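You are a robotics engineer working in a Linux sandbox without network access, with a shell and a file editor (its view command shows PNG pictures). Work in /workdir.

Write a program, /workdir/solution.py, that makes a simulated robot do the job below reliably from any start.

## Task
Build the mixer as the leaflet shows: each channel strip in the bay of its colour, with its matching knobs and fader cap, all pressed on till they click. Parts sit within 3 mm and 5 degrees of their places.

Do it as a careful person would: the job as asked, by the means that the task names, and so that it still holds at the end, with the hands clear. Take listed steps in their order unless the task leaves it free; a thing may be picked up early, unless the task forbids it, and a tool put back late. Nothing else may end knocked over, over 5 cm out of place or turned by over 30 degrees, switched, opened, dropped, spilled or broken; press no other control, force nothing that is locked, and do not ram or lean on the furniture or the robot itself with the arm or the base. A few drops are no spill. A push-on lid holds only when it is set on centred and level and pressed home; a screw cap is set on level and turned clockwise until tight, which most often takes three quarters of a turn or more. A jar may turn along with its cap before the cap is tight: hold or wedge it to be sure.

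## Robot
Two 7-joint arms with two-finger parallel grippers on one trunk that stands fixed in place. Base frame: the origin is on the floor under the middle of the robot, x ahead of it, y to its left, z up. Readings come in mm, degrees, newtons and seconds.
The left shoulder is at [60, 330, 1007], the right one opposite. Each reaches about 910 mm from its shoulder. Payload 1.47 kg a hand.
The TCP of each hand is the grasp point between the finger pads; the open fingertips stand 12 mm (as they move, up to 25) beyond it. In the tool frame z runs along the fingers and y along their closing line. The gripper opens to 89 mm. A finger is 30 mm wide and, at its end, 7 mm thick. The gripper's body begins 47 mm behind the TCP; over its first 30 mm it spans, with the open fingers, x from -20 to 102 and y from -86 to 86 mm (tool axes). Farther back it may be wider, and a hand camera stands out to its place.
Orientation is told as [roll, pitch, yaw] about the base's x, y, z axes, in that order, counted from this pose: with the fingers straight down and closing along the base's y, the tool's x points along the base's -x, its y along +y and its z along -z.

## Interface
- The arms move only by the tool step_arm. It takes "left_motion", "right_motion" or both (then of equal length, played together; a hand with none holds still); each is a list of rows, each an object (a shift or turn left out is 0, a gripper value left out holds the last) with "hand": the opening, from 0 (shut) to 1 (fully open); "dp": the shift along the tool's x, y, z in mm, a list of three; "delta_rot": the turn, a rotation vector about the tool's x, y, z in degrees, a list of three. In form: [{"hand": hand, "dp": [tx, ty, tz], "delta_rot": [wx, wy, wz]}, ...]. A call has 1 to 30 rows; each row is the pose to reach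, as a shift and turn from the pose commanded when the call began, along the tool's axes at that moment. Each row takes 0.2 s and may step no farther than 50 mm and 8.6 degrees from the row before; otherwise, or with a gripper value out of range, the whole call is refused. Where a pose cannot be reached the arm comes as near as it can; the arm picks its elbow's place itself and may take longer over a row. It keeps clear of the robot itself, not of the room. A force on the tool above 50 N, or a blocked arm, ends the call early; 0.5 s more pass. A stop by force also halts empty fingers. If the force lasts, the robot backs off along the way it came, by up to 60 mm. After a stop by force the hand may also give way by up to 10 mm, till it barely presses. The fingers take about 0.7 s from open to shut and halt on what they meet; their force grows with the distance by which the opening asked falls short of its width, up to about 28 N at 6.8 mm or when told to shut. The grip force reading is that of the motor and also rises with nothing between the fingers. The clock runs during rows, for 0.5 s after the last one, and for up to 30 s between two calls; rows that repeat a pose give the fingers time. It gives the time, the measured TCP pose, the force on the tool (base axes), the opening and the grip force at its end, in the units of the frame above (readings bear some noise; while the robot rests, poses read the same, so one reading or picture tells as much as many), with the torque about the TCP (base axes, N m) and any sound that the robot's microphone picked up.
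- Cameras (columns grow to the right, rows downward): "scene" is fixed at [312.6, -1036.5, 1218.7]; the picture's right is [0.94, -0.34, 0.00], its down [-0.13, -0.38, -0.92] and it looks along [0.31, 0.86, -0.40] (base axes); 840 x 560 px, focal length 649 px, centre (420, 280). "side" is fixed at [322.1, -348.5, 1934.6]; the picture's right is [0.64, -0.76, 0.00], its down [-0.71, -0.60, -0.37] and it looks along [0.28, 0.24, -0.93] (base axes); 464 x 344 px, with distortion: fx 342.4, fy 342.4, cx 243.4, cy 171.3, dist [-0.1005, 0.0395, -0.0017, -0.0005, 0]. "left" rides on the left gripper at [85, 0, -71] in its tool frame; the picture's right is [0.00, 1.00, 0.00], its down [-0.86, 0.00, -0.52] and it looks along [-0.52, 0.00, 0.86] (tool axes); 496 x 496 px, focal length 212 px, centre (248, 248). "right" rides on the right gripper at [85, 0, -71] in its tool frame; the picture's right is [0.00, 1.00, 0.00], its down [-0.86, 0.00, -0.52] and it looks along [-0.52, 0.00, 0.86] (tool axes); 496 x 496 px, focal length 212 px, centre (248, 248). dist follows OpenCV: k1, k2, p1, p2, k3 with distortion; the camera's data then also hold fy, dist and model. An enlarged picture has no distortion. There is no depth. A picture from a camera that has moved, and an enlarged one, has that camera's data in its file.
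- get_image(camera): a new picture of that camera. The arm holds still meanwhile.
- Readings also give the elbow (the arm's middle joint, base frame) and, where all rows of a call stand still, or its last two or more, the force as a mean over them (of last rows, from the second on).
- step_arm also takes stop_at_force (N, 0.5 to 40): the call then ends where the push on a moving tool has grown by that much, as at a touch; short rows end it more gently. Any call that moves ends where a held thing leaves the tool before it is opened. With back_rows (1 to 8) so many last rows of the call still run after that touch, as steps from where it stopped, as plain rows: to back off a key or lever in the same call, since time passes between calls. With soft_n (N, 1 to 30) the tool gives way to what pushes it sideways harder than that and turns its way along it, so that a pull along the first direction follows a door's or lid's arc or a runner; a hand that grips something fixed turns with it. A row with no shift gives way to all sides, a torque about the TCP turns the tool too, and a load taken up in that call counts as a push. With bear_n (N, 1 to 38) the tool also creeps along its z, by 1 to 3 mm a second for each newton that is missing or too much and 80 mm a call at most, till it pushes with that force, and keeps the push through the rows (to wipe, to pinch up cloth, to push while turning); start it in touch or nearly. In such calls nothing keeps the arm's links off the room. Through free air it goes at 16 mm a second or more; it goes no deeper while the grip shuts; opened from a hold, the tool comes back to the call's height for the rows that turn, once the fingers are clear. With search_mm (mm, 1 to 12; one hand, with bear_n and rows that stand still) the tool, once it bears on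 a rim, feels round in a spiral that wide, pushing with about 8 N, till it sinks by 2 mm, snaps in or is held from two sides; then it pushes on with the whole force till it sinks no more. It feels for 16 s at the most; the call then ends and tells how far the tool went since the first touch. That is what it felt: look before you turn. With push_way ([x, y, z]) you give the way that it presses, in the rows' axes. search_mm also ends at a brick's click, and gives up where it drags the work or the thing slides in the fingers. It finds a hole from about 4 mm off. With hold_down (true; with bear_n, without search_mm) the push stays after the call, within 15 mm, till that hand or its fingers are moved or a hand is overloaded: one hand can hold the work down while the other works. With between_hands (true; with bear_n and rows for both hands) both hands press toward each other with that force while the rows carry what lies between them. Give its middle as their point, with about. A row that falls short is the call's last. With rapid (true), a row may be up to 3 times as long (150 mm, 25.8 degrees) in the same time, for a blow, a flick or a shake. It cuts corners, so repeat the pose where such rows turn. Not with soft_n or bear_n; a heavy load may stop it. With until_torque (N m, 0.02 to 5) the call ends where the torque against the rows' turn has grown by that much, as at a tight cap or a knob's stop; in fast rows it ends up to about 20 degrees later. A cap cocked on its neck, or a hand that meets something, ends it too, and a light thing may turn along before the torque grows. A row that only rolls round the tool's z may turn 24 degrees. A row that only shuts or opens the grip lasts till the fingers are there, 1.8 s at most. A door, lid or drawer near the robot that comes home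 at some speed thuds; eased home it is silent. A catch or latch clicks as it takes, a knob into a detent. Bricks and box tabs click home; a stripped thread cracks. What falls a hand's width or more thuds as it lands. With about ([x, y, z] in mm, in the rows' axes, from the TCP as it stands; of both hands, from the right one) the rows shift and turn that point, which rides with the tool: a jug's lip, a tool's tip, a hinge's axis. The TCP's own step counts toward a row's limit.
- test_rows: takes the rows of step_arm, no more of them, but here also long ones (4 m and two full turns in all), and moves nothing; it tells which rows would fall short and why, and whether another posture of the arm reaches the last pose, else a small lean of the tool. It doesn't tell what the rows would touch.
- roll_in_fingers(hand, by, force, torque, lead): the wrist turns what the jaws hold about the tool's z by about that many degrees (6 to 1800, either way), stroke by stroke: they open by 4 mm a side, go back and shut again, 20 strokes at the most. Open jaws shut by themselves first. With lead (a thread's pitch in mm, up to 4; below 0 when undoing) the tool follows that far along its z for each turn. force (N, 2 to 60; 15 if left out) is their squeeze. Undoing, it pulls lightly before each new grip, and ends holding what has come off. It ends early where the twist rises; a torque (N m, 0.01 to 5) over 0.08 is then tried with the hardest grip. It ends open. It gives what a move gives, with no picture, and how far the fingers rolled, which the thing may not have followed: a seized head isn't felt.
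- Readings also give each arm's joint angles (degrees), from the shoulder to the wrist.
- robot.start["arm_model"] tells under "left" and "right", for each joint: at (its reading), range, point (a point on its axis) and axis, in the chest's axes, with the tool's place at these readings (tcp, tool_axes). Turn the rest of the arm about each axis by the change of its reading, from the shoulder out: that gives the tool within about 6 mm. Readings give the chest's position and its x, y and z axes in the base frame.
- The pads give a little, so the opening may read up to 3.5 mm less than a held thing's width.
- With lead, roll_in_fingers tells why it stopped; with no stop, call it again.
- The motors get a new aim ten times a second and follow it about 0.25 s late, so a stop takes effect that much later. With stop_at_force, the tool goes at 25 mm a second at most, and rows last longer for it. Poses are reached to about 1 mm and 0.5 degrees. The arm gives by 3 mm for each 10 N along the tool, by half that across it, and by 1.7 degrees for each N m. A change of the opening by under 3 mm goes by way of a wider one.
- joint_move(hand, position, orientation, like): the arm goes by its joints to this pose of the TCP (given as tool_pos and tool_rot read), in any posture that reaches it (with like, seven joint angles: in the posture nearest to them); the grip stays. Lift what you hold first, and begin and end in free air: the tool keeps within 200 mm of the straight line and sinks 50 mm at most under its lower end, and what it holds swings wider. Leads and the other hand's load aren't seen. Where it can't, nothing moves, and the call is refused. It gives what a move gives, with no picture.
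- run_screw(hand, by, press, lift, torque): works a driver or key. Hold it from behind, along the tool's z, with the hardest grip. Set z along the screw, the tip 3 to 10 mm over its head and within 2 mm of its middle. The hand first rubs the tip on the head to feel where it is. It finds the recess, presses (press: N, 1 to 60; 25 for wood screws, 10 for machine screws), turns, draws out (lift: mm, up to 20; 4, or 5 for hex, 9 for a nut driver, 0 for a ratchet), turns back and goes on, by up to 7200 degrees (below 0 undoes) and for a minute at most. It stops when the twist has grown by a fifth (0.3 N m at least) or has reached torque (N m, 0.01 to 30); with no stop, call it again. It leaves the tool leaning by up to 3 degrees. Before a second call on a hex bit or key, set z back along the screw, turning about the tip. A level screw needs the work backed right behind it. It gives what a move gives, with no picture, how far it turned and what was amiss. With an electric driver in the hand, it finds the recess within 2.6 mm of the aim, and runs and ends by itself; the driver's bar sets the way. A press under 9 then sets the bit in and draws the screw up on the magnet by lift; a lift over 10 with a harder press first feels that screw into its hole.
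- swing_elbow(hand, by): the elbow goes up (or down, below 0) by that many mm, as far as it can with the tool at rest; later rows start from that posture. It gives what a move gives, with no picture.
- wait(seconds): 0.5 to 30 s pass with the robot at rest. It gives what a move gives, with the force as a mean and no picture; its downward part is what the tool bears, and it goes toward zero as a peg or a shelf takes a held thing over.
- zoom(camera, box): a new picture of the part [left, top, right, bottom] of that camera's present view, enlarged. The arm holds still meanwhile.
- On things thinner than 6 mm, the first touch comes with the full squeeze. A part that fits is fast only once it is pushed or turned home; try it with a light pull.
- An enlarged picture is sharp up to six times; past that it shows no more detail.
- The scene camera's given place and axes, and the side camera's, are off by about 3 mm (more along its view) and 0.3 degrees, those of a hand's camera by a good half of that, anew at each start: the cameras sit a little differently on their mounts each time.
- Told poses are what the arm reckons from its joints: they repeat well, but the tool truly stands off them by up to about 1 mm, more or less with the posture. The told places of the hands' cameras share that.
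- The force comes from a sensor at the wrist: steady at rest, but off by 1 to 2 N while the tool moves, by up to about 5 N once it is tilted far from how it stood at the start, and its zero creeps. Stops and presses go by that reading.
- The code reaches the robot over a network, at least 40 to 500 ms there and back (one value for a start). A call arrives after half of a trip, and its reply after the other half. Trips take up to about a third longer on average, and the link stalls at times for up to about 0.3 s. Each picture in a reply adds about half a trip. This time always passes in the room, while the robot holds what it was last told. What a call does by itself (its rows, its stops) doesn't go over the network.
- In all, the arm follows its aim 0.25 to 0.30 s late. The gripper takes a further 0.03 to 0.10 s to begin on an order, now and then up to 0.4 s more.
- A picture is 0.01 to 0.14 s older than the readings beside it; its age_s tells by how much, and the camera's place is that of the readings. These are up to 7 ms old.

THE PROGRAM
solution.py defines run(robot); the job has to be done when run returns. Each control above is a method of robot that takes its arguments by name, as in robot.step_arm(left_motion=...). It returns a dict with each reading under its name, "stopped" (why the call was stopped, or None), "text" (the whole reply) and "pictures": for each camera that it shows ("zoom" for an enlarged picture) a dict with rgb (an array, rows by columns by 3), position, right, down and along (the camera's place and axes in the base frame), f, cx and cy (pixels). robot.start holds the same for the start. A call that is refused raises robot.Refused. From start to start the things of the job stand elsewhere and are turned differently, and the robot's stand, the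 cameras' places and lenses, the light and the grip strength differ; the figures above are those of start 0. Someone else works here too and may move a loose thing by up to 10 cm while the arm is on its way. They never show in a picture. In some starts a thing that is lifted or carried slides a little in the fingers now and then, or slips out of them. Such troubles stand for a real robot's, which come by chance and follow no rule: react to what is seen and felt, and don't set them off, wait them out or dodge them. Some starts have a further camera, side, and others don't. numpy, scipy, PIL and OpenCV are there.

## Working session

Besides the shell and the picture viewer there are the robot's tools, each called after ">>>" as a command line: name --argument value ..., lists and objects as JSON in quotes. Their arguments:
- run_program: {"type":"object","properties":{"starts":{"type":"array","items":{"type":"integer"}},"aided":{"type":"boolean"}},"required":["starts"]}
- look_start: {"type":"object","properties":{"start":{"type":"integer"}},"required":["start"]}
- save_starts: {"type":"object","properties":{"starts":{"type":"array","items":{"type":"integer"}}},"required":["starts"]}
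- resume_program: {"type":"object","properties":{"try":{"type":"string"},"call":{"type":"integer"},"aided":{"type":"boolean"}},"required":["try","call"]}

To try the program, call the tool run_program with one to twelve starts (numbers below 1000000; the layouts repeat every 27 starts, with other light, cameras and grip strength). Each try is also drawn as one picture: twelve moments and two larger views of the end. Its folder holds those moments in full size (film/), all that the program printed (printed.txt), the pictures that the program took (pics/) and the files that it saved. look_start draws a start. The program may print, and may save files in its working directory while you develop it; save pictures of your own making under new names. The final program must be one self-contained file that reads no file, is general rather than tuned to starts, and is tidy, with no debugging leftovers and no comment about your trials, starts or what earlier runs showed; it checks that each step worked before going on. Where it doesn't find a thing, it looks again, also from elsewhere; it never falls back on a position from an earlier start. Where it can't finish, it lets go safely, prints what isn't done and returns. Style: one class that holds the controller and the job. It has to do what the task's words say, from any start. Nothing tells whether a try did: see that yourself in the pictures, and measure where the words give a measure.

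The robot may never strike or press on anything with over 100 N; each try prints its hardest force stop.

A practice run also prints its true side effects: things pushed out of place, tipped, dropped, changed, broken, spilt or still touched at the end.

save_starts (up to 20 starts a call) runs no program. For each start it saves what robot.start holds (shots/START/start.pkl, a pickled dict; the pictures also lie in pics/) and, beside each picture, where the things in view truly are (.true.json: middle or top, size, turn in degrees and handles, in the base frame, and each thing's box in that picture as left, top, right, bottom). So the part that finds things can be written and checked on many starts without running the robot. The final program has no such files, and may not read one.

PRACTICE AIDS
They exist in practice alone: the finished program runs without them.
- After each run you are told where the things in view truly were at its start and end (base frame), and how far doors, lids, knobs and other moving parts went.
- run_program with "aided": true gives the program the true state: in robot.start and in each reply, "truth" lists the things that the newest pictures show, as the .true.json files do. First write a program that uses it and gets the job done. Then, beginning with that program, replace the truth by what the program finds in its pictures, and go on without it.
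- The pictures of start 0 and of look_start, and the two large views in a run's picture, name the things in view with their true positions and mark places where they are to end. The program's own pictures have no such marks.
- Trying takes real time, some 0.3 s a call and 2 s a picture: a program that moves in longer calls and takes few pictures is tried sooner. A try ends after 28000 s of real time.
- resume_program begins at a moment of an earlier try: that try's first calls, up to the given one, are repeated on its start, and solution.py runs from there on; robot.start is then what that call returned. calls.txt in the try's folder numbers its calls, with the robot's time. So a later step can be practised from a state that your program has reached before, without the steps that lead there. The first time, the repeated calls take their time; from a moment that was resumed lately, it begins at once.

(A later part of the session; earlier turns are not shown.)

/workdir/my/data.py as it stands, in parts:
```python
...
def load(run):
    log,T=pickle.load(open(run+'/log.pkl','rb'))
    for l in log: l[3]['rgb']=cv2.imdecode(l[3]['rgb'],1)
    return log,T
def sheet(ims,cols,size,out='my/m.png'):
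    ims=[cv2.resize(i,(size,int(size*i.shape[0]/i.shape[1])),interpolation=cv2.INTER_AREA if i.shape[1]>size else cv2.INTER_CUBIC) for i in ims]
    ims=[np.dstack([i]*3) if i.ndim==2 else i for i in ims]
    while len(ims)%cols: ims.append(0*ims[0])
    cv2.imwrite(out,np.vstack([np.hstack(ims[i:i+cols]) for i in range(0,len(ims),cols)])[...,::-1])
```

```bash
cd /workdir && cat src/00_head.py src/10_geometry.py my/collect.py
```

```text
import itertools
from types import SimpleNamespace as Record

import cv2
import numpy as np
from scipy.optimize import least_squares
from scipy.spatial.transform import Rotation

FULL_OPENING = 88.8
WRIST_BACK, WRIST_ASIDE, WRIST_REACH = 247.0, 76.0, 638.0
POSTURE_WEIGHTS = np.array([0, 0, 1 / 60, 0, 1 / 130, 0, 1 / 150])
TOOL_DOWN = np.diag([-1.0, 1.0, -1.0])
LOOK_TILT = 31.0


# ---------------------------------------------------------------- geometry

def turn(vector):
    """Rotation matrix of a rotation vector in degrees."""
    return Rotation.from_rotvec(vector, degrees=True).as_matrix()


def turn_of(matrix):
    """Rotation vector, in degrees, of a rotation matrix."""
    return Rotation.from_matrix(matrix).as_rotvec(degrees=True)


def yawed(angle):
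    return turn([0, 0, angle])


def pose(place=(0, 0, 0), axes=np.eye(3)):
    result = np.eye(4)
    result[:3, :3], result[:3, 3] = axes, place
    return result


def shifted(frame, by):
    return pose(frame[:3, 3] + by, frame[:3, :3])


def raised(frame, by):
    return shifted(frame, [0, 0, by])


def apply(frame, points):
    return np.asarray(points, float) @ frame[:3, :3].T + frame[:3, 3]


def unit(vector):
    return vector / np.linalg.norm(vector, axis=-1, keepdims=True)


def wrap(angle):
    return (angle + 180) % 360 - 180


def bearing(vector):
    """Direction of a vector seen from above, in degrees."""
    return np.degrees(np.arctan2(vector[1], vector[0]))


def lean(axis):
    """Angle between an axis and the vertical, in degrees."""
    return np.degrees(np.arccos(np.clip(axis[2], -1, 1)))


def apart(a, b):
    """Distance and angle between two poses."""
    return np.linalg.norm(a[:3, 3] - b[:3, 3]), np.linalg.norm(turn_of(a[:3, :3].T @ b[:3, :3]))


def aim(heading, tilt):
    """Tool axes with the camera toward heading and the fingers swung that way by tilt."""
    return yawed(heading) @ turn([0, -tilt, 0]) @ np.diag([1.0, -1.0, -1.0])


def heading_of(tool):
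    return wrap(bearing(tool[:3, 1]) + 90)


def box_corners(low, high):
    return np.array(list(itertools.product(*zip(low, high))), float)


# ---------------------------------------------------------------- arm

def arm_chain(model, joints):
    """Tool poses, joint points and joint axes for an array of joint readings."""
    frames = np.tile(np.eye(4), (len(joints), 1, 1))
    points, axes = [], []
    for point, axis, change in zip(model.points, model.axes, (joints - model.joints).T):
        points.append(frames[:, :3, :3] @ point + frames[:, :3, 3])
        axes.append(frames[:, :3, :3] @ axis)
        step = np.tile(np.eye(4), (len(joints), 1, 1))
        step[:, :3, :3] = turn(np.outer(change, axis))
        step[:, :3, 3] = point - step[:, :3, :3] @ point
        frames = frames @ step
    return frames @ model.tool, np.stack(points, 1), np.stack(axes, 1)


def strain(joints):
    """How far postures are from the easy one: elbow up, wrist in mid range."""
    return np.sum((joints * POSTURE_WEIGHTS) ** 2, axis=-1)


def postures(model, goal):
    """Joint readings that put the tool at goal, the least strained first."""
    out = bearing(goal[:3, 3] - model.points[0]) * model.axes[0][2]
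    joints = np.array([[out, 25, 0, 100, forearm, 40, wrist]
                       for forearm in (-100, 0, 100) for wrist in (-120, 0, 120)], float)
    for step in range(45):
        tools, points, axes = arm_chain(model, joints)
        twist = np.radians(turn_of(goal[:3, :3] @ tools[:, :3, :3].transpose(0, 2, 1)))
        error = np.hstack([goal[:3, 3] - tools[:, :3, 3], 200 * twist])
        levers = np.cross(axes, tools[:, None, :3, 3] - points)
        jacobian = np.radians(np.concatenate([levers, 200 * axes], 2)).transpose(0, 2, 1)
        ease = -joints * (POSTURE_WEIGHTS / POSTURE_WEIGHTS.max()) ** 2 * (0.6 if step < 35 else 0)
        wanted = error[..., None] - jacobian @ ease[..., None]
        back = jacobian.transpose(0, 2, 1)
        change = ease + (back @ np.linalg.solve(jacobian @ back + 0.02 * np.eye(6), wanted))[..., 0]
        change /= np.maximum(1, np.abs(change).max(1, keepdims=True) / 20)
        joints = np.clip(joints + change, model.limits[:, 0] + 10, model.limits[:, 1] - 10)
    found = joints[np.linalg.norm(error, axis=1) < 1]
    return found[np.argsort(strain(found))]


def in_reach(model, tool):
    """Quick test of a tool pose: the wrist is not stretched and its last joint not at a stop."""
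    arm = tool[:3, 3] - WRIST_BACK * tool[:3, 2] - model.points[0]
    along = arm @ tool[:3, 2]
    across = np.linalg.norm(arm - along * tool[:3, 2]) - WRIST_ASIDE
    return np.hypot(along, across) < WRIST_REACH and abs(wrap(heading_of(tool) - bearing(arm))) < 140


def glide(model, start, goal, step, turn_step=8.0):
    """Poses on the straight way from start to goal, turning on the side away from the wrist's stop."""
    headings = []
    for tool in (start, goal):
        outward = bearing(tool[:3, 3] - model.points[0])
        headings.append(outward + wrap(heading_of(tool) - outward))
    swing = headings[1] - headings[0]
    if apart(start, goal)[1] < 20:
        swing = wrap(swing)
    rest = turn_of(yawed(-swing) @ goal[:3, :3] @ start[:3, :3].T)
    way = goal[:3, 3] - start[:3, 3]
    count = int(np.ceil(max(np.linalg.norm(way) / step,
                            (abs(swing) + np.linalg.norm(rest)) / turn_step, 0.5)))
    return [pose(start[:3, 3] + way * t, yawed(swing * t) @ turn(rest * t) @ start[:3, :3])
            for t in np.arange(1, count + 1) / count]


# ---------------------------------------------------------------- gripper

def fingertip(opening):
    """How far the fingertips stand beyond the TCP."""
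    return np.interp(opening, [0, 14, 41, 65, FULL_OPENING], [24.8, 25, 23.5, 19.5, 12.5])


def gripper_boxes(opening):
    """Pads, fingers, links, body and camera as (low, high) corners in the tool frame."""
    half, tip = opening / 2, fingertip(opening)
    side = [((-16, half, tip - 40), (16, half + 6.5, tip)),
            ((-9, half + 6, tip - 40), (9, half + 12, tip - 11)),
            ((-14, half + 2, -50), (14, half + 17, tip - 40)),
            ((-7, half + 10, -60), (7, half + 33, tip - 50)),
            ((-7, half + 25, -80), (7, half + 44, -40))]
    mirrored = [((a[0], -b[1], a[2]), (b[0], -a[1], b[2])) for a, b in side]
    return side + mirrored + [((-24, -50, -90), (24, 50, -47)), ((-48, -20, -112), (-24, 20, -76)),
                              ((-45, -50, -260), (45, 50, -110)), ((70, -20, -95), (103, 20, -58))]


def gripper_points(opening):
    """Points spread over the gripper, closely on the fingers, in the tool frame."""
    points = []
    for low, high in gripper_boxes(opening):
        pitch = 5 if high[2] > -10 else 12 if low[2] > -200 else 30
        axes = [np.linspace(a, b, int(np.ceil((b - a) / pitch)) + 1) for a, b in zip(low, high)]
        grid = np.stack(np.meshgrid(*axes), -1).reshape(-1, 3)
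        points.append(grid[((grid == low) | (grid == high)).sum(1) >= (1 if pitch == 5 else 2)])
    return np.vstack(points)


import pickle
class MixerBuilder:
    def __init__(self, robot):
        self.robot = robot
        self.state = dict(robot.start)
        chest = pose(robot.start['chest position'], np.array(robot.start['chest axes']).T)
        self.arms = {}
        self.log=[]; self.truth={}
        for hand, told in robot.start['arm_model'].items():
            tool = self.measured(hand)
            picture = robot.start['pictures'][hand]
            lens = pose(picture['position'], np.column_stack([picture[k] for k in ('right', 'down', 'along')]))
            self.arms[hand] = Record(
                joints=np.array(told['at']), limits=np.array(told['range']), tool=tool,
                points=apply(chest, told['point']), axes=unit(np.array(told['axis'])) @ chest[:3, :3].T,
                commanded=tool, mount=np.linalg.inv(tool) @ lens, picture=picture)
        self.note(robot.start)
    def note(self,r):
        for t in r.get('truth') or []: self.truth[(t['name'],tuple(t['centre']))]=t
    def call(self, control, **arguments):
        reply = getattr(self.robot, control)(**arguments)
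        self.state.update(reply); self.note(reply)
        if reply['stopped']: print('STOP',reply['stopped'])
        return reply
    def measured(self, hand):
        axes = Rotation.from_euler('xyz', self.state[hand + '_tool_rot'], degrees=True).as_matrix()
        return pose(self.state[hand + '_tool_pos'], axes @ TOOL_DOWN)
    def rows(self, hand, path):
        base = np.linalg.inv(self.arms[hand].commanded)
        return [{'dp': (base @ p)[:3, 3].tolist(), 'delta_rot': turn_of((base @ p)[:3, :3]).tolist()} for p in path]
    def way(self, hand, goals, step):
        path = [self.arms[hand].commanded]
        for goal in goals:
            path += glide(self.arms[hand], path[-1], goal, step)
        return path[1:]
    def move(self, hand, goals, step=45):
        arm = self.arms[hand]
        path = self.way(hand, goals, step)
        path += path[-1:] * 2
        while path:
            chunk, path = path[:30], path[30:]
            reply = self.call('step_arm', **{hand + '_motion': self.rows(hand, chunk)})
            arm.commanded = chunk[-1]
            if reply['stopped']: break
        now = self.measured(hand)
        off = apart(now, arm.commanded)
        if off[0]>2 or off[1]>1: print('OFF',off,reply['text'][-200:])
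        arm.commanded = now
    def repose(self, hand, goal):
        arm = self.arms[hand]
        now = np.array(self.state[hand + '_joint angles'])
        for q in postures(arm, goal):
            tools = arm_chain(arm, np.linspace(now, q, 25))[0]
            low = min(apply(t, gripper_points(FULL_OPENING))[:, 2].min() for t in tools)
            print('repose', hand, now, q.round(), round(low))
            if low > 880:
                self.call('joint_move', hand=hand, position=goal[:3, 3].tolist(), like=q.tolist(),
                          orientation=Rotation.from_matrix(goal[:3, :3] @ TOOL_DOWN).as_euler('xyz', degrees=True).tolist())
                self.call('wait',seconds=.5)
                arm.commanded = self.measured(hand)
                return True
    def travel(self, hand, goal):
        path = self.way(hand, [goal], 45)
        path = path[::-1][::int(np.ceil(len(path) / 30))][::-1]
        r = self.call('test_rows', **{hand + '_motion': self.rows(hand, path)})
        q = np.array(self.state[hand + '_joint angles'])
        bad = 'would fall short' in r['text']
        if bad or strain(q) > 2.5:
            print('test', r['text'], 'strain', strain(q))
            here = self.measured(hand)
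            self.move(hand, [raised(here, max(0, 980 - here[2, 3]))])
            self.repose(hand, raised(goal, max(0, 980 - goal[2, 3])))
        elif not hasattr(self,'said'): self.said=print(r['text'])
        self.move(hand, [goal])
    def lens_at(self, hand, place, heading, tilt=LOOK_TILT):
        axes = aim(heading, tilt)
        return pose(np.array(place) - axes @ self.arms[hand].mount[:3, 3], axes)
    def keep(self,tag,hand,pic,extra=None):
        pic=dict(pic); pic['rgb']=cv2.imencode('.png',pic['rgb'])[1]
        self.log.append((tag,hand,self.measured(hand),pic,extra))
    def zoom(self,hand,P,half):
        arm=self.arms[hand]; c=apply(np.linalg.inv(self.measured(hand)@arm.mount),P)
        uv=248+212*c[:2]/c[2]; r=np.clip(212*half/c[2],42,247); uv=np.clip(uv,r,496-r)
        return self.call('zoom',camera=hand,box=[int(v) for v in np.r_[uv-r,uv+r]])['pictures']['zoom']
    def run(self):
        for hand,side in(('right',-1),('left',1)):
            self.repose(hand,self.lens_at(hand,[520,side*450,1130],0))
        S={'left':[(640,480,1080,0,31),(560,380,1060,-40,50),(660,250,1080,0,31),(680,250,1080,40,15),(700,20,1080,-20,31)],
           'right':[(640,-560,1060,0,31),(800,-450,1060,-10,31),(560,-440,1060,40,50),(640,-330,1060,0,31),(660,-280,1080,-40,15),(780,-240,1060,10,31),(640,-90,1060,20,31)]}
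        for hand,side in(('left',1),('right',-1)):
            for x,y,z,hd,tl in S[hand]:
                self.travel(hand,self.lens_at(hand,[x,y,z],hd,tl))
                self.keep('survey',hand,self.call('get_image',camera=hand)['pictures'][hand])
            T=[t for t in self.truth.values() if ('strip' in t['name'])==(hand=='left')]
            rng=np.random.default_rng(int(abs(self.state['left_tool_pos'][0]*10))+len(self.truth))
            T.sort(key=lambda t:-(t['tilt']>3)-rng.random())
            for t in T[:2 if hand=='left' else 7]:
                P=np.array(t['centre']); out=bearing(P-self.arms[hand].points[0])
                for s in(1,-1):
                    C=P+yawed(out)@[-70,s*100,0]; C[2]=995 if hand=='right' else 1050
                    self.travel(hand,self.lens_at(hand,C,out))
                    self.keep('close',hand,self.zoom(hand,P,45 if hand=='right' else 110),t)
            self.travel(hand,self.lens_at(hand,[520,side*450,1130],0))
        pickle.dump((self.log,list(self.truth.values())),open('log.pkl','wb'))
        print(len(self.truth))
def run(robot): MixerBuilder(robot).run()
```

```bash
cd /workdir && cat my/data.py my/vis.py my/cal.py
```

```text
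import pickle,cv2,glob,numpy as np
def load(run):
    log,T=pickle.load(open(run+'/log.pkl','rb'))
    for l in log: l[3]['rgb']=cv2.imdecode(l[3]['rgb'],1)
    return log,T
def sheet(ims,cols,size,out='my/m.png'):
    ims=[cv2.resize(i,(size,int(size*i.shape[0]/i.shape[1])),interpolation=cv2.INTER_AREA if i.shape[1]>size else cv2.INTER_CUBIC) for i in ims]
    ims=[np.dstack([i]*3) if i.ndim==2 else i for i in ims]
    while len(ims)%cols: ims.append(0*ims[0])
    cv2.imwrite(out,np.vstack([np.hstack(ims[i:i+cols]) for i in range(0,len(ims),cols)])[...,::-1])
import numpy as np, cv2, json
class Cam:
    def __init__(s,d):
        s.rgb=d['rgb']; s.c=np.array(d['position'],float); s.R=np.array([d['right'],d['down'],d['along']],float)
        s.f=d['f']; s.pp=np.array([d['cx'],d['cy']],float)-0.5
        s.g=cv2.GaussianBlur(np.sqrt(s.rgb.astype(np.float32)/255)*255,(0,0),0.8)
    def proj(s,P):
        q=(np.asarray(P,float)-s.c)@s.R.T
        return q[...,:2]/q[...,2:]*s.f+s.pp
    def ray(s,uv):
        uv=(np.asarray(uv,float)-s.pp)/s.f
        return np.concatenate([uv,np.ones(uv.shape[:-1]+(1,))],-1)@s.R
    def hit(s,uv,z):
        r=s.ray(uv); return s.c+r*((z-s.c[2])/r[...,2:])
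def load(p):
    d=json.load(open(p+'.json')); d['rgb']=cv2.imread(p+'.png')[...,::-1].copy(); return Cam(d)
def tri(obs):
    A=np.zeros((3,3));b=np.zeros(3)
    for c,uv in obs:
        r=c.ray(uv); r/=np.linalg.norm(r); M=np.eye(3)-np.outer(r,r); A+=M;b+=M@c.c
    P=np.linalg.solve(A,b); return P.round(1),[round(float(np.linalg.norm(c.proj(P)-uv)),1) for c,uv in obs]
def seg(a,b,n=12,m=0.08):
    a=np.array(a,float);b=np.array(b,float); t=np.linspace(m,1-m,n)[:,None]
    return np.hstack([a+t*(b-a),np.tile((b-a)/np.linalg.norm(b-a),(n,1))])
def circ(c,r,n=16,a0=0,a1=360):
    t=np.radians(np.linspace(a0,a1,n,endpoint=False)); z=0*t
    return np.c_[c[0]+r*np.cos(t),c[1]+r*np.sin(t),c[2]+z,-np.sin(t),np.cos(t),z]
def refine(cams,fn,x0,sig,reach=(10,6,4,3,2,2),draw=None):
    x=np.array(x0,float); x0=x.copy(); sig=np.array(sig,float)
    for rch in reach:
        H=np.diag(1/sig**2); g=(x0-x)/sig**2; res=[]; pts=[]
        for k,c in enumerate(cams):
            E=fn(x,k); uv=c.proj(E[:,:3]); t=c.proj(E[:,:3]+.01*E[:,3:])-uv; t/=np.linalg.norm(t,axis=1)[:,None]; n=np.c_[-t[:,1],t[:,0]]
            s=np.arange(-rch-1,rch+1.01,.25)
            S=(uv[:,None]+s[None,:,None]*n[:,None]).astype(np.float32)
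            v=sum(cv2.remap(c.g,S[...,0]+np.float32(o)*t[:,:1].astype(np.float32),S[...,1]+np.float32(o)*t[:,1:].astype(np.float32),cv2.INTER_LINEAR) for o in(-1,0,1))/3
            G=np.linalg.norm(v[:,4:]-v[:,:-4],axis=2); ss=s[2:-2]
            i=np.argmax(G*np.exp(-.5*(ss/rch)**2*0.5),1); ar=np.arange(len(i))
            W=G*(np.abs(ss[None]-ss[i][:,None])<1.3); W=np.maximum(W-0.5*W.max(1,keepdims=True),0)+1e-9; d=(W*ss).sum(1)/W.sum(1)
            ok=(G[ar,i]>3)&(uv.min(1)>3)&(uv[:,0]<c.rgb.shape[1]-3)&(uv[:,1]<c.rgb.shape[0]-3)
            w=ok/(1+(d/(rch/3))**2)**2
            J=np.stack([((c.proj(fn(x+1e-3*np.eye(len(x))[j],k)[:,:3])-uv)*n).sum(1)/1e-3 for j in range(len(x))],1)
            H+=J.T@(J*w[:,None]); g+=J.T@(w*d); res.append(np.median(np.abs(d[ok])))
            pts.append((uv,ok))
        x+=np.linalg.solve(H,g)
    if draw:
        ims=[]
        for c,(uv,ok) in zip(cams,pts):
            im=cv2.resize(c.rgb,None,fx=1.5,fy=1.5,interpolation=cv2.INTER_CUBIC)
            for p,o in zip(uv,ok): cv2.circle(im,tuple(((p+.5)*1.5*16-8).astype(int)),16,(0,255,255) if o else (255,0,255),-1,cv2.LINE_AA,4)
            ims.append(im)
        cv2.imwrite(draw,np.hstack(ims)[...,::-1])
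    return x,np.sqrt(np.diag(np.linalg.inv(H))),np.round(res,2)
def Rz(a):
    a=np.radians(a); return np.array([[np.cos(a),-np.sin(a),0],[np.sin(a),np.cos(a),0],[0,0,1]])
def tf(E,R,p): return np.hstack([E[:,:3]@R.T+p,E[:,3:]@R.T])
import sys; sys.path.insert(0,'my')
from vis import *; from base import *
from scipy.optimize import least_squares
import itertools,time
np.set_printoptions(suppress=True,precision=2,linewidth=150)
def calibrate(pics):
    cams=[Cam(p) for p in pics]
    sift=cv2.SIFT_create(1500,contrastThreshold=0.015)
    F=[]
    for c in cams:
        m=np.zeros((496,496),np.uint8); m[:275]=255; m[:385,180:316]=255
        k,d=sift.detectAndCompute(cv2.cvtColor(c.rgb,cv2.COLOR_RGB2GRAY),m); F.append((np.array([p.pt for p in k])-0.25,d))
    M=[]
    for i,j in itertools.combinations(range(len(cams)),2):
        mm=[a for a,b in cv2.BFMatcher().knnMatch(F[i][1],F[j][1],2) if a.distance<.75*b.distance]
        M.append((cams[i],cams[j],F[i][0][[a.queryIdx for a in mm]],F[j][0][[a.trainIdx for a in mm]]))
    def geo(x):
        out=[]
        for a,b,ua,ub in M:
            rr=[];cc=[]
            for c,u in((a,ua),(b,ub)):
                r=np.c_[(u-c.pp)/c.f,np.ones(len(u))]@rot(x[3:]).T@c.R; rr.append(r/np.linalg.norm(r,axis=1)[:,None]); cc.append(c.c+x[:3]@c.R)
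            n=np.cross(*rr); s=np.linalg.norm(n,axis=1); n/=s[:,None]; d=cc[1]-cc[0]
            ta=(np.cross(d,rr[1])*n).sum(1)/s
            out.append(np.c_[n@d/np.maximum(np.abs(ta),100)*a.f,cc[0]+ta[:,None]*rr[0],s])
        return np.vstack(out)
    g=geo(np.zeros(6)); ok=(np.abs(g[:,0])<6)&(g[:,3]>650)&(g[:,3]<900)&(g[:,4]>.15)
    z=np.median(g[ok,3]); flat=ok&(np.abs(g[:,3]-z)<4)
    r=least_squares(lambda x:np.r_[geo(x)[ok,0],x/[4,4,4,.3,.3,.3]],np.zeros(6),loss='cauchy',f_scale=.4)
    g=geo(r.x); good=ok&(np.abs(g[:,0])<.7)
    h,e=np.histogram(g[good,3],np.arange(740,780)); z=e[np.argmax(np.convolve(h,[1,1,1],'same'))]+.5
    f=good&(np.abs(g[:,3]-z)<3)
    pl=np.linalg.lstsq(np.c_[g[f,1:3]-g[f,1:3].mean(0),np.ones(f.sum())],g[f,3],rcond=None)[0]
    print(ok.sum(),good.sum(),'x',r.x,'sd',np.sqrt(np.diag(np.linalg.inv(r.jac.T@r.jac)))*.3,'res',np.median(np.abs(g[ok,0])),'z',np.median(g[f,3]),f.sum(),pl[:2]*100)
    return r.x
def fix(pic,x):
    c=Cam(pic); c.c=c.c+x[:3]@c.R; c.R=rot(x[3:]).T@c.R; return c
if __name__=='__main__':
    L=pickle.load(open('runs/007_start0/log.pkl','rb')); X={}
    for h in('right','left'):
        pics=[l[3] for l in L if l[0]=='cal' and l[1]==h]
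        t=time.time(); X[h]=calibrate(pics); print(time.time()-t)
        calibrate(pics[:4]); calibrate(pics[1:])
    pickle.dump(X,open('my/cal0.pkl','wb'))
    ims=[]
    for l in L[27:]:
        if l[-1] in(60.0,24.8): continue
        c=fix(l[3],X['left']); p,R=l[5]
        # rectify on the plane through the near face of the fingers
        a=np.arange(-100,100,.4); zz=np.arange(-130,40,.4)
        A,Z=np.meshgrid(a,zz); P=p+A[...,None]*[-1,0,0]+Z[...,None]*R[:,2]+[0,15 if abs(R[0,1])>.5 else l[-1]/2+5,0]
        im=cv2.remap(c.rgb,c.proj(P).astype(np.float32),None,cv2.INTER_CUBIC); im=(255*(im/255.)**.6).astype(np.uint8)
        for k in range(0,500,25): im[::5,k]=(255,255,0) if k!=250 else (255,0,0)
        for k in range(0,425,25): im[k,::5]=(255,255,0) if k!=325 else (255,0,0)
        ims.append(im)
    cv2.imwrite('my/m.png',np.vstack([np.hstack(ims[:3]),np.hstack(ims[3:6])])[...,::-1])
```

```bash
cd /workdir && python3 -c "
import sys; sys.path.insert(0,'my')
from data import *
L,T=load('runs/010_start19')
c=[l for l in L if l[0]=='close']
print([(l[3]['rgb'].shape,l[4]['name'],l[4]['tilt']) for l in c[::2]])
print(T[0])
sheet([l[3]['rgb'] for l in c],6,320)
"
```

```text
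[((496, 496, 3), 'channel strip', 84), ((496, 496, 3), 'channel strip', 0), ((496, 496, 3), 'fader cap', 90), ((496, 496, 3), 'mixer knob', 89), ((496, 496, 3), 'fader cap', 0), ((496, 496, 3), 'mixer knob', 0), ((496, 496, 3), 'mixer knob', 0), ((496, 496, 3), 'mixer knob', 0), ((496, 496, 3), 'mixer knob', 0)]
{'name': 'channel strip', 'centre': [661.0, 191.0, 793.0], 'size': [41.0, 160.0, 50.0], 'yaw': -91.0, 'tilt': 0, 'foot_top_z': [768.0, 818.0]}
```

View /workdir/my/m.png

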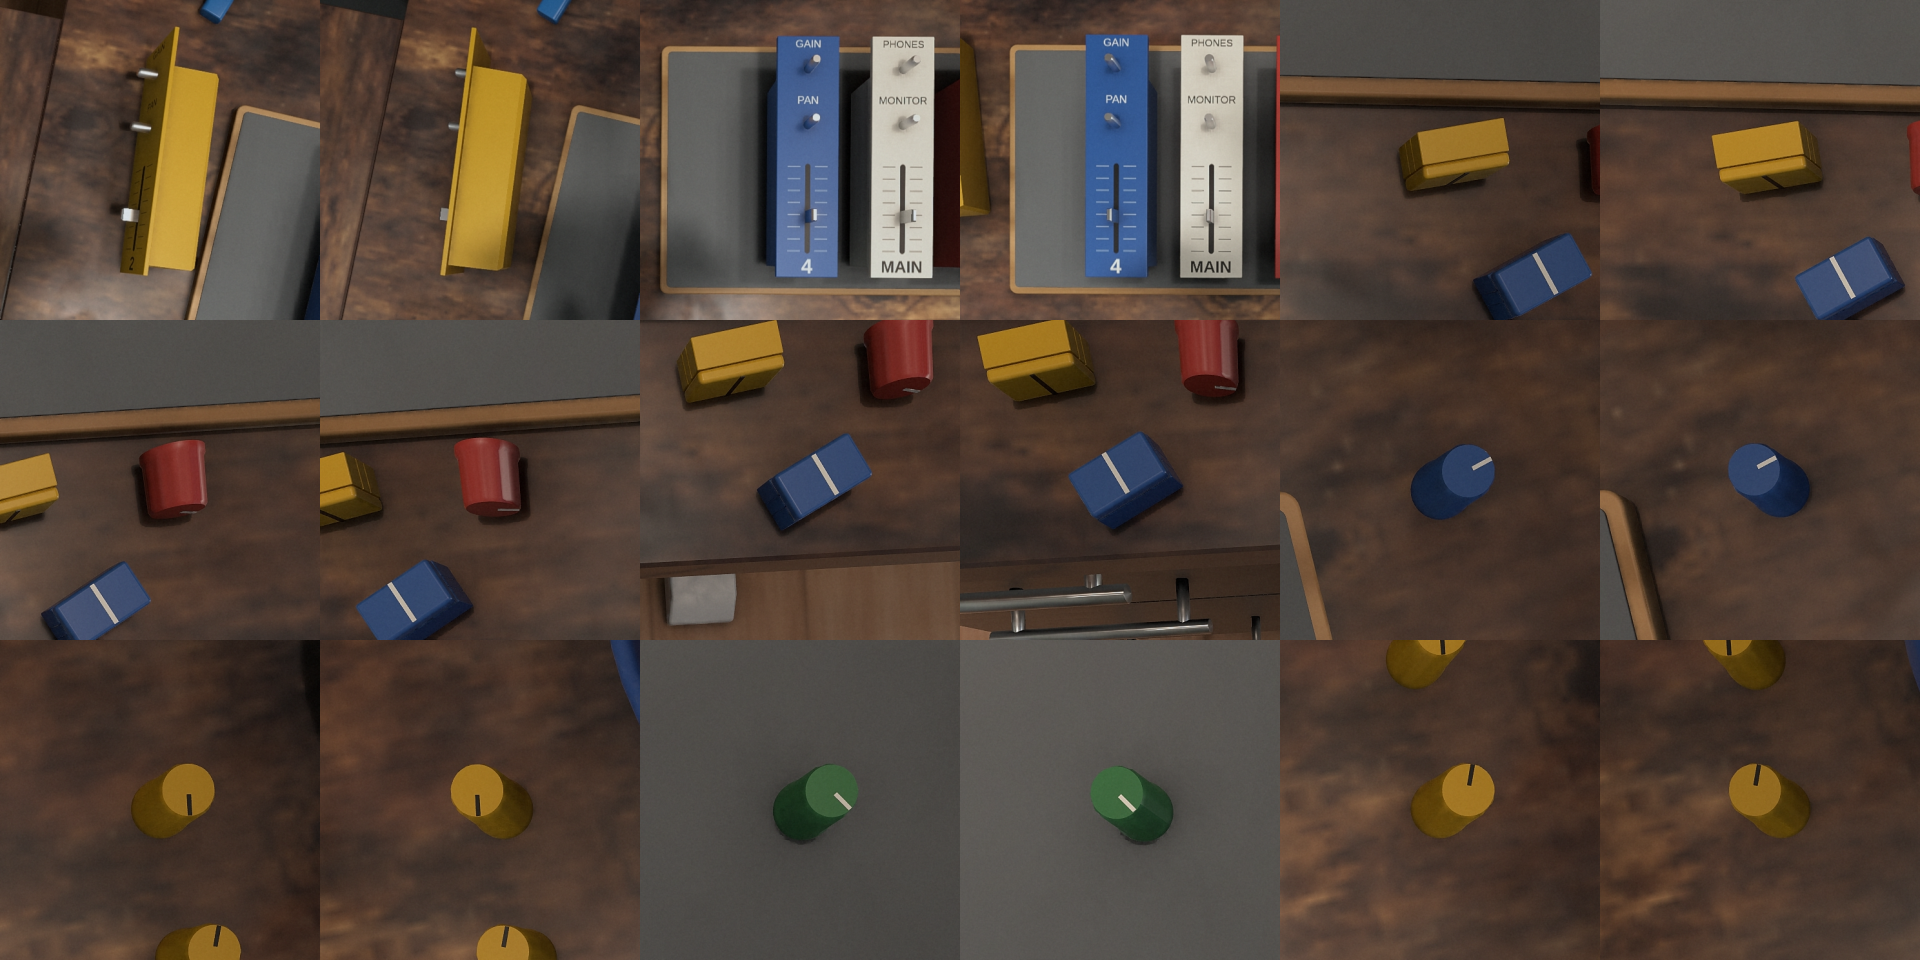

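```bash
cd /workdir && python3 -c "
import json,glob
for s in range(27):
    T={}
    for f in glob.glob(f'shots/{s}/pics/*.true.json'):
        d=json.load(open(f))
        d=d if isinstance(d,list) else d.get('things',d)
        for t in d: T[(t['name'],tuple(t['centre']))]=t
    S=[t for t in T.values() if 'strip' in t['name']]
    O=[t for t in T.values() if 'strip' not in t['name']]
    print(s,len(S),len(O),'S',[(int(t['centre'][0]),int(t['centre'][1]),int(t['yaw']+90),t['tilt']) for t in S],'O',[(t['name'][0],int(t['centre'][0]),int(t['centre'][1]),t['tilt']) for t in O if t['tilt']>2])
"
```

```text
0 4 12 S [(629, 207, -1, 0), (652, 479, 137, 5), (628, 144, -1, 0), (632, 333, -1, 0)] O [('m', 535, -445, 89)]
1 4 12 S [(690, 147, -2, 0), (635, 367, 167, 0), (708, 70, 187, 0), (695, 273, -2, 0)] O [('f', 598, -430, 25)]
2 4 12 S [(638, 152, -2, 0), (645, 371, -19, 0), (636, 89, -2, 0), (681, 276, -5, 0)] O [('m', 616, -575, 89), ('f', 735, -347, 26)]
3 4 12 S [(638, 196, 2, 0), (689, 462, 107, 5), (569, 71, 115, 5), (634, 322, 2, 0)] O []
4 4 12 S [(563, 55, 130, 0), (660, 564, 0, 0), (673, 215, 191, 0), (598, 438, 167, 0)] O [('f', 735, -378, 24)]
5 4 12 S [(642, 212, 0, 0), (657, 453, 178, 22), (748, 137, -14, 7), (642, 338, 0, 0)] O [('m', 537, -465, 90)]
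6 4 12 S [(639, 239, 7, 0), (616, 427, 7, 0), (676, 175, 18, 0), (624, 365, 7, 0)] O [('f', 627, -243, 25)]
7 4 12 S [(790, 175, 5, 0), (630, 461, -36, 6), (627, 12, -72, 0), (692, 338, 0, 0)] O [('m', 591, -377, 90), ('f', 590, -463, 90)]
8 4 12 S [(689, 202, -3, 0), (689, 511, 159, 0), (631, 135, 184, 0), (696, 328, -3, 0)] O [('m', 584, -492, 90), ('f', 768, -511, 23), ('m', 588, -237, 90)]
9 4 12 S [(647, 198, 5, 0), (632, 386, 5, 0), (707, 119, 189, 0), (690, 296, -8, 0)] O [('m', 675, -234, 89)]
10 4 12 S [(629, 230, -2, 0), (611, 499, 42, 5), (699, 146, -3, 0), (633, 356, -2, 0)] O []
11 4 12 S [(679, 173, 172, 0), (652, 488, 101, 4), (638, -10, 80, 0), (677, 340, 0, 0)] O []
12 4 12 S [(621, 176, -8, 0), (696, 384, 5, 0), (612, 114, -8, 0), (638, 301, -8, 0)] O [('m', 545, -554, 90)]
13 4 12 S [(633, 156, 3, 0), (635, 418, -42, 5), (594, -18, 79, 0), (627, 282, 3, 0)] O [('m', 650, -566, 90)]
14 4 12 S [(617, 201, -1, 0), (624, 476, 91, 4), (616, 138, -1, 0), (618, 327, -1, 0)] O [('f', 552, -388, 32)]
15 4 12 S [(632, 235, -4, 0), (585, 477, -26, 9), (628, 172, -4, 0), (640, 361, -4, 0)] O []
16 4 12 S [(622, 140, 4, 0), (645, 488, 28, 0), (626, 78, 4, 0), (614, 266, 4, 0)] O []
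17 4 12 S [(693, 112, 186, 0), (580, 390, 16, 0), (565, -21, 84, 0), (618, 317, 1, 0)] O [('m', 670, -566, 89)]
18 4 12 S [(730, 224, 13, 0), (716, 516, -43, 0), (638, 9, -86, 0), (665, 365, 1, 0)] O []
19 4 12 S [(661, 191, -1, 0), (705, 462, 4, 84), (660, 128, -1, 0), (664, 317, -1, 0)] O [('m', 598, -385, 89), ('f', 599, -338, 90)]
20 4 12 S [(649, 198, 0, 0), (695, 353, 31, 0), (649, 124, -10, 0), (642, 506, 154, 0)] O []
21 4 12 S [(690, 566, 197, 0), (692, 451, 0, 0), (692, 199, 0, 0), (737, 328, 142, 0)] O []
22 4 12 S [(612, 203, 1, 0), (638, 461, 42, 6), (525, 43, -87, 4), (610, 329, 1, 0)] O [('f', 601, -244, 27)]
23 4 12 S [(673, 212, 2, 0), (710, 485, 154, 0), (614, 3, -76, 0), (584, 395, 100, 0)] O [('f', 786, -446, 25), ('m', 797, -501, 90)]
24 4 12 S [(650, 213, -1, 0), (597, 425, -23, 0), (595, 125, 180, 0), (652, 339, -1, 0)] O [('m', 538, -364, 90)]
25 4 12 S [(619, 252, 2, 0), (633, 511, -74, 4), (621, 190, 2, 0), (615, 378, 2, 0)] O [('f', 550, -278, 26)]
26 4 12 S [(620, 207, -6, 0), (706, 432, 38, 8), (613, 144, -6, 0), (634, 332, -6, 0)] O [('m', 547, -449, 90), ('f', 585, -233, 26), ('m', 731, -227, 89)]
```

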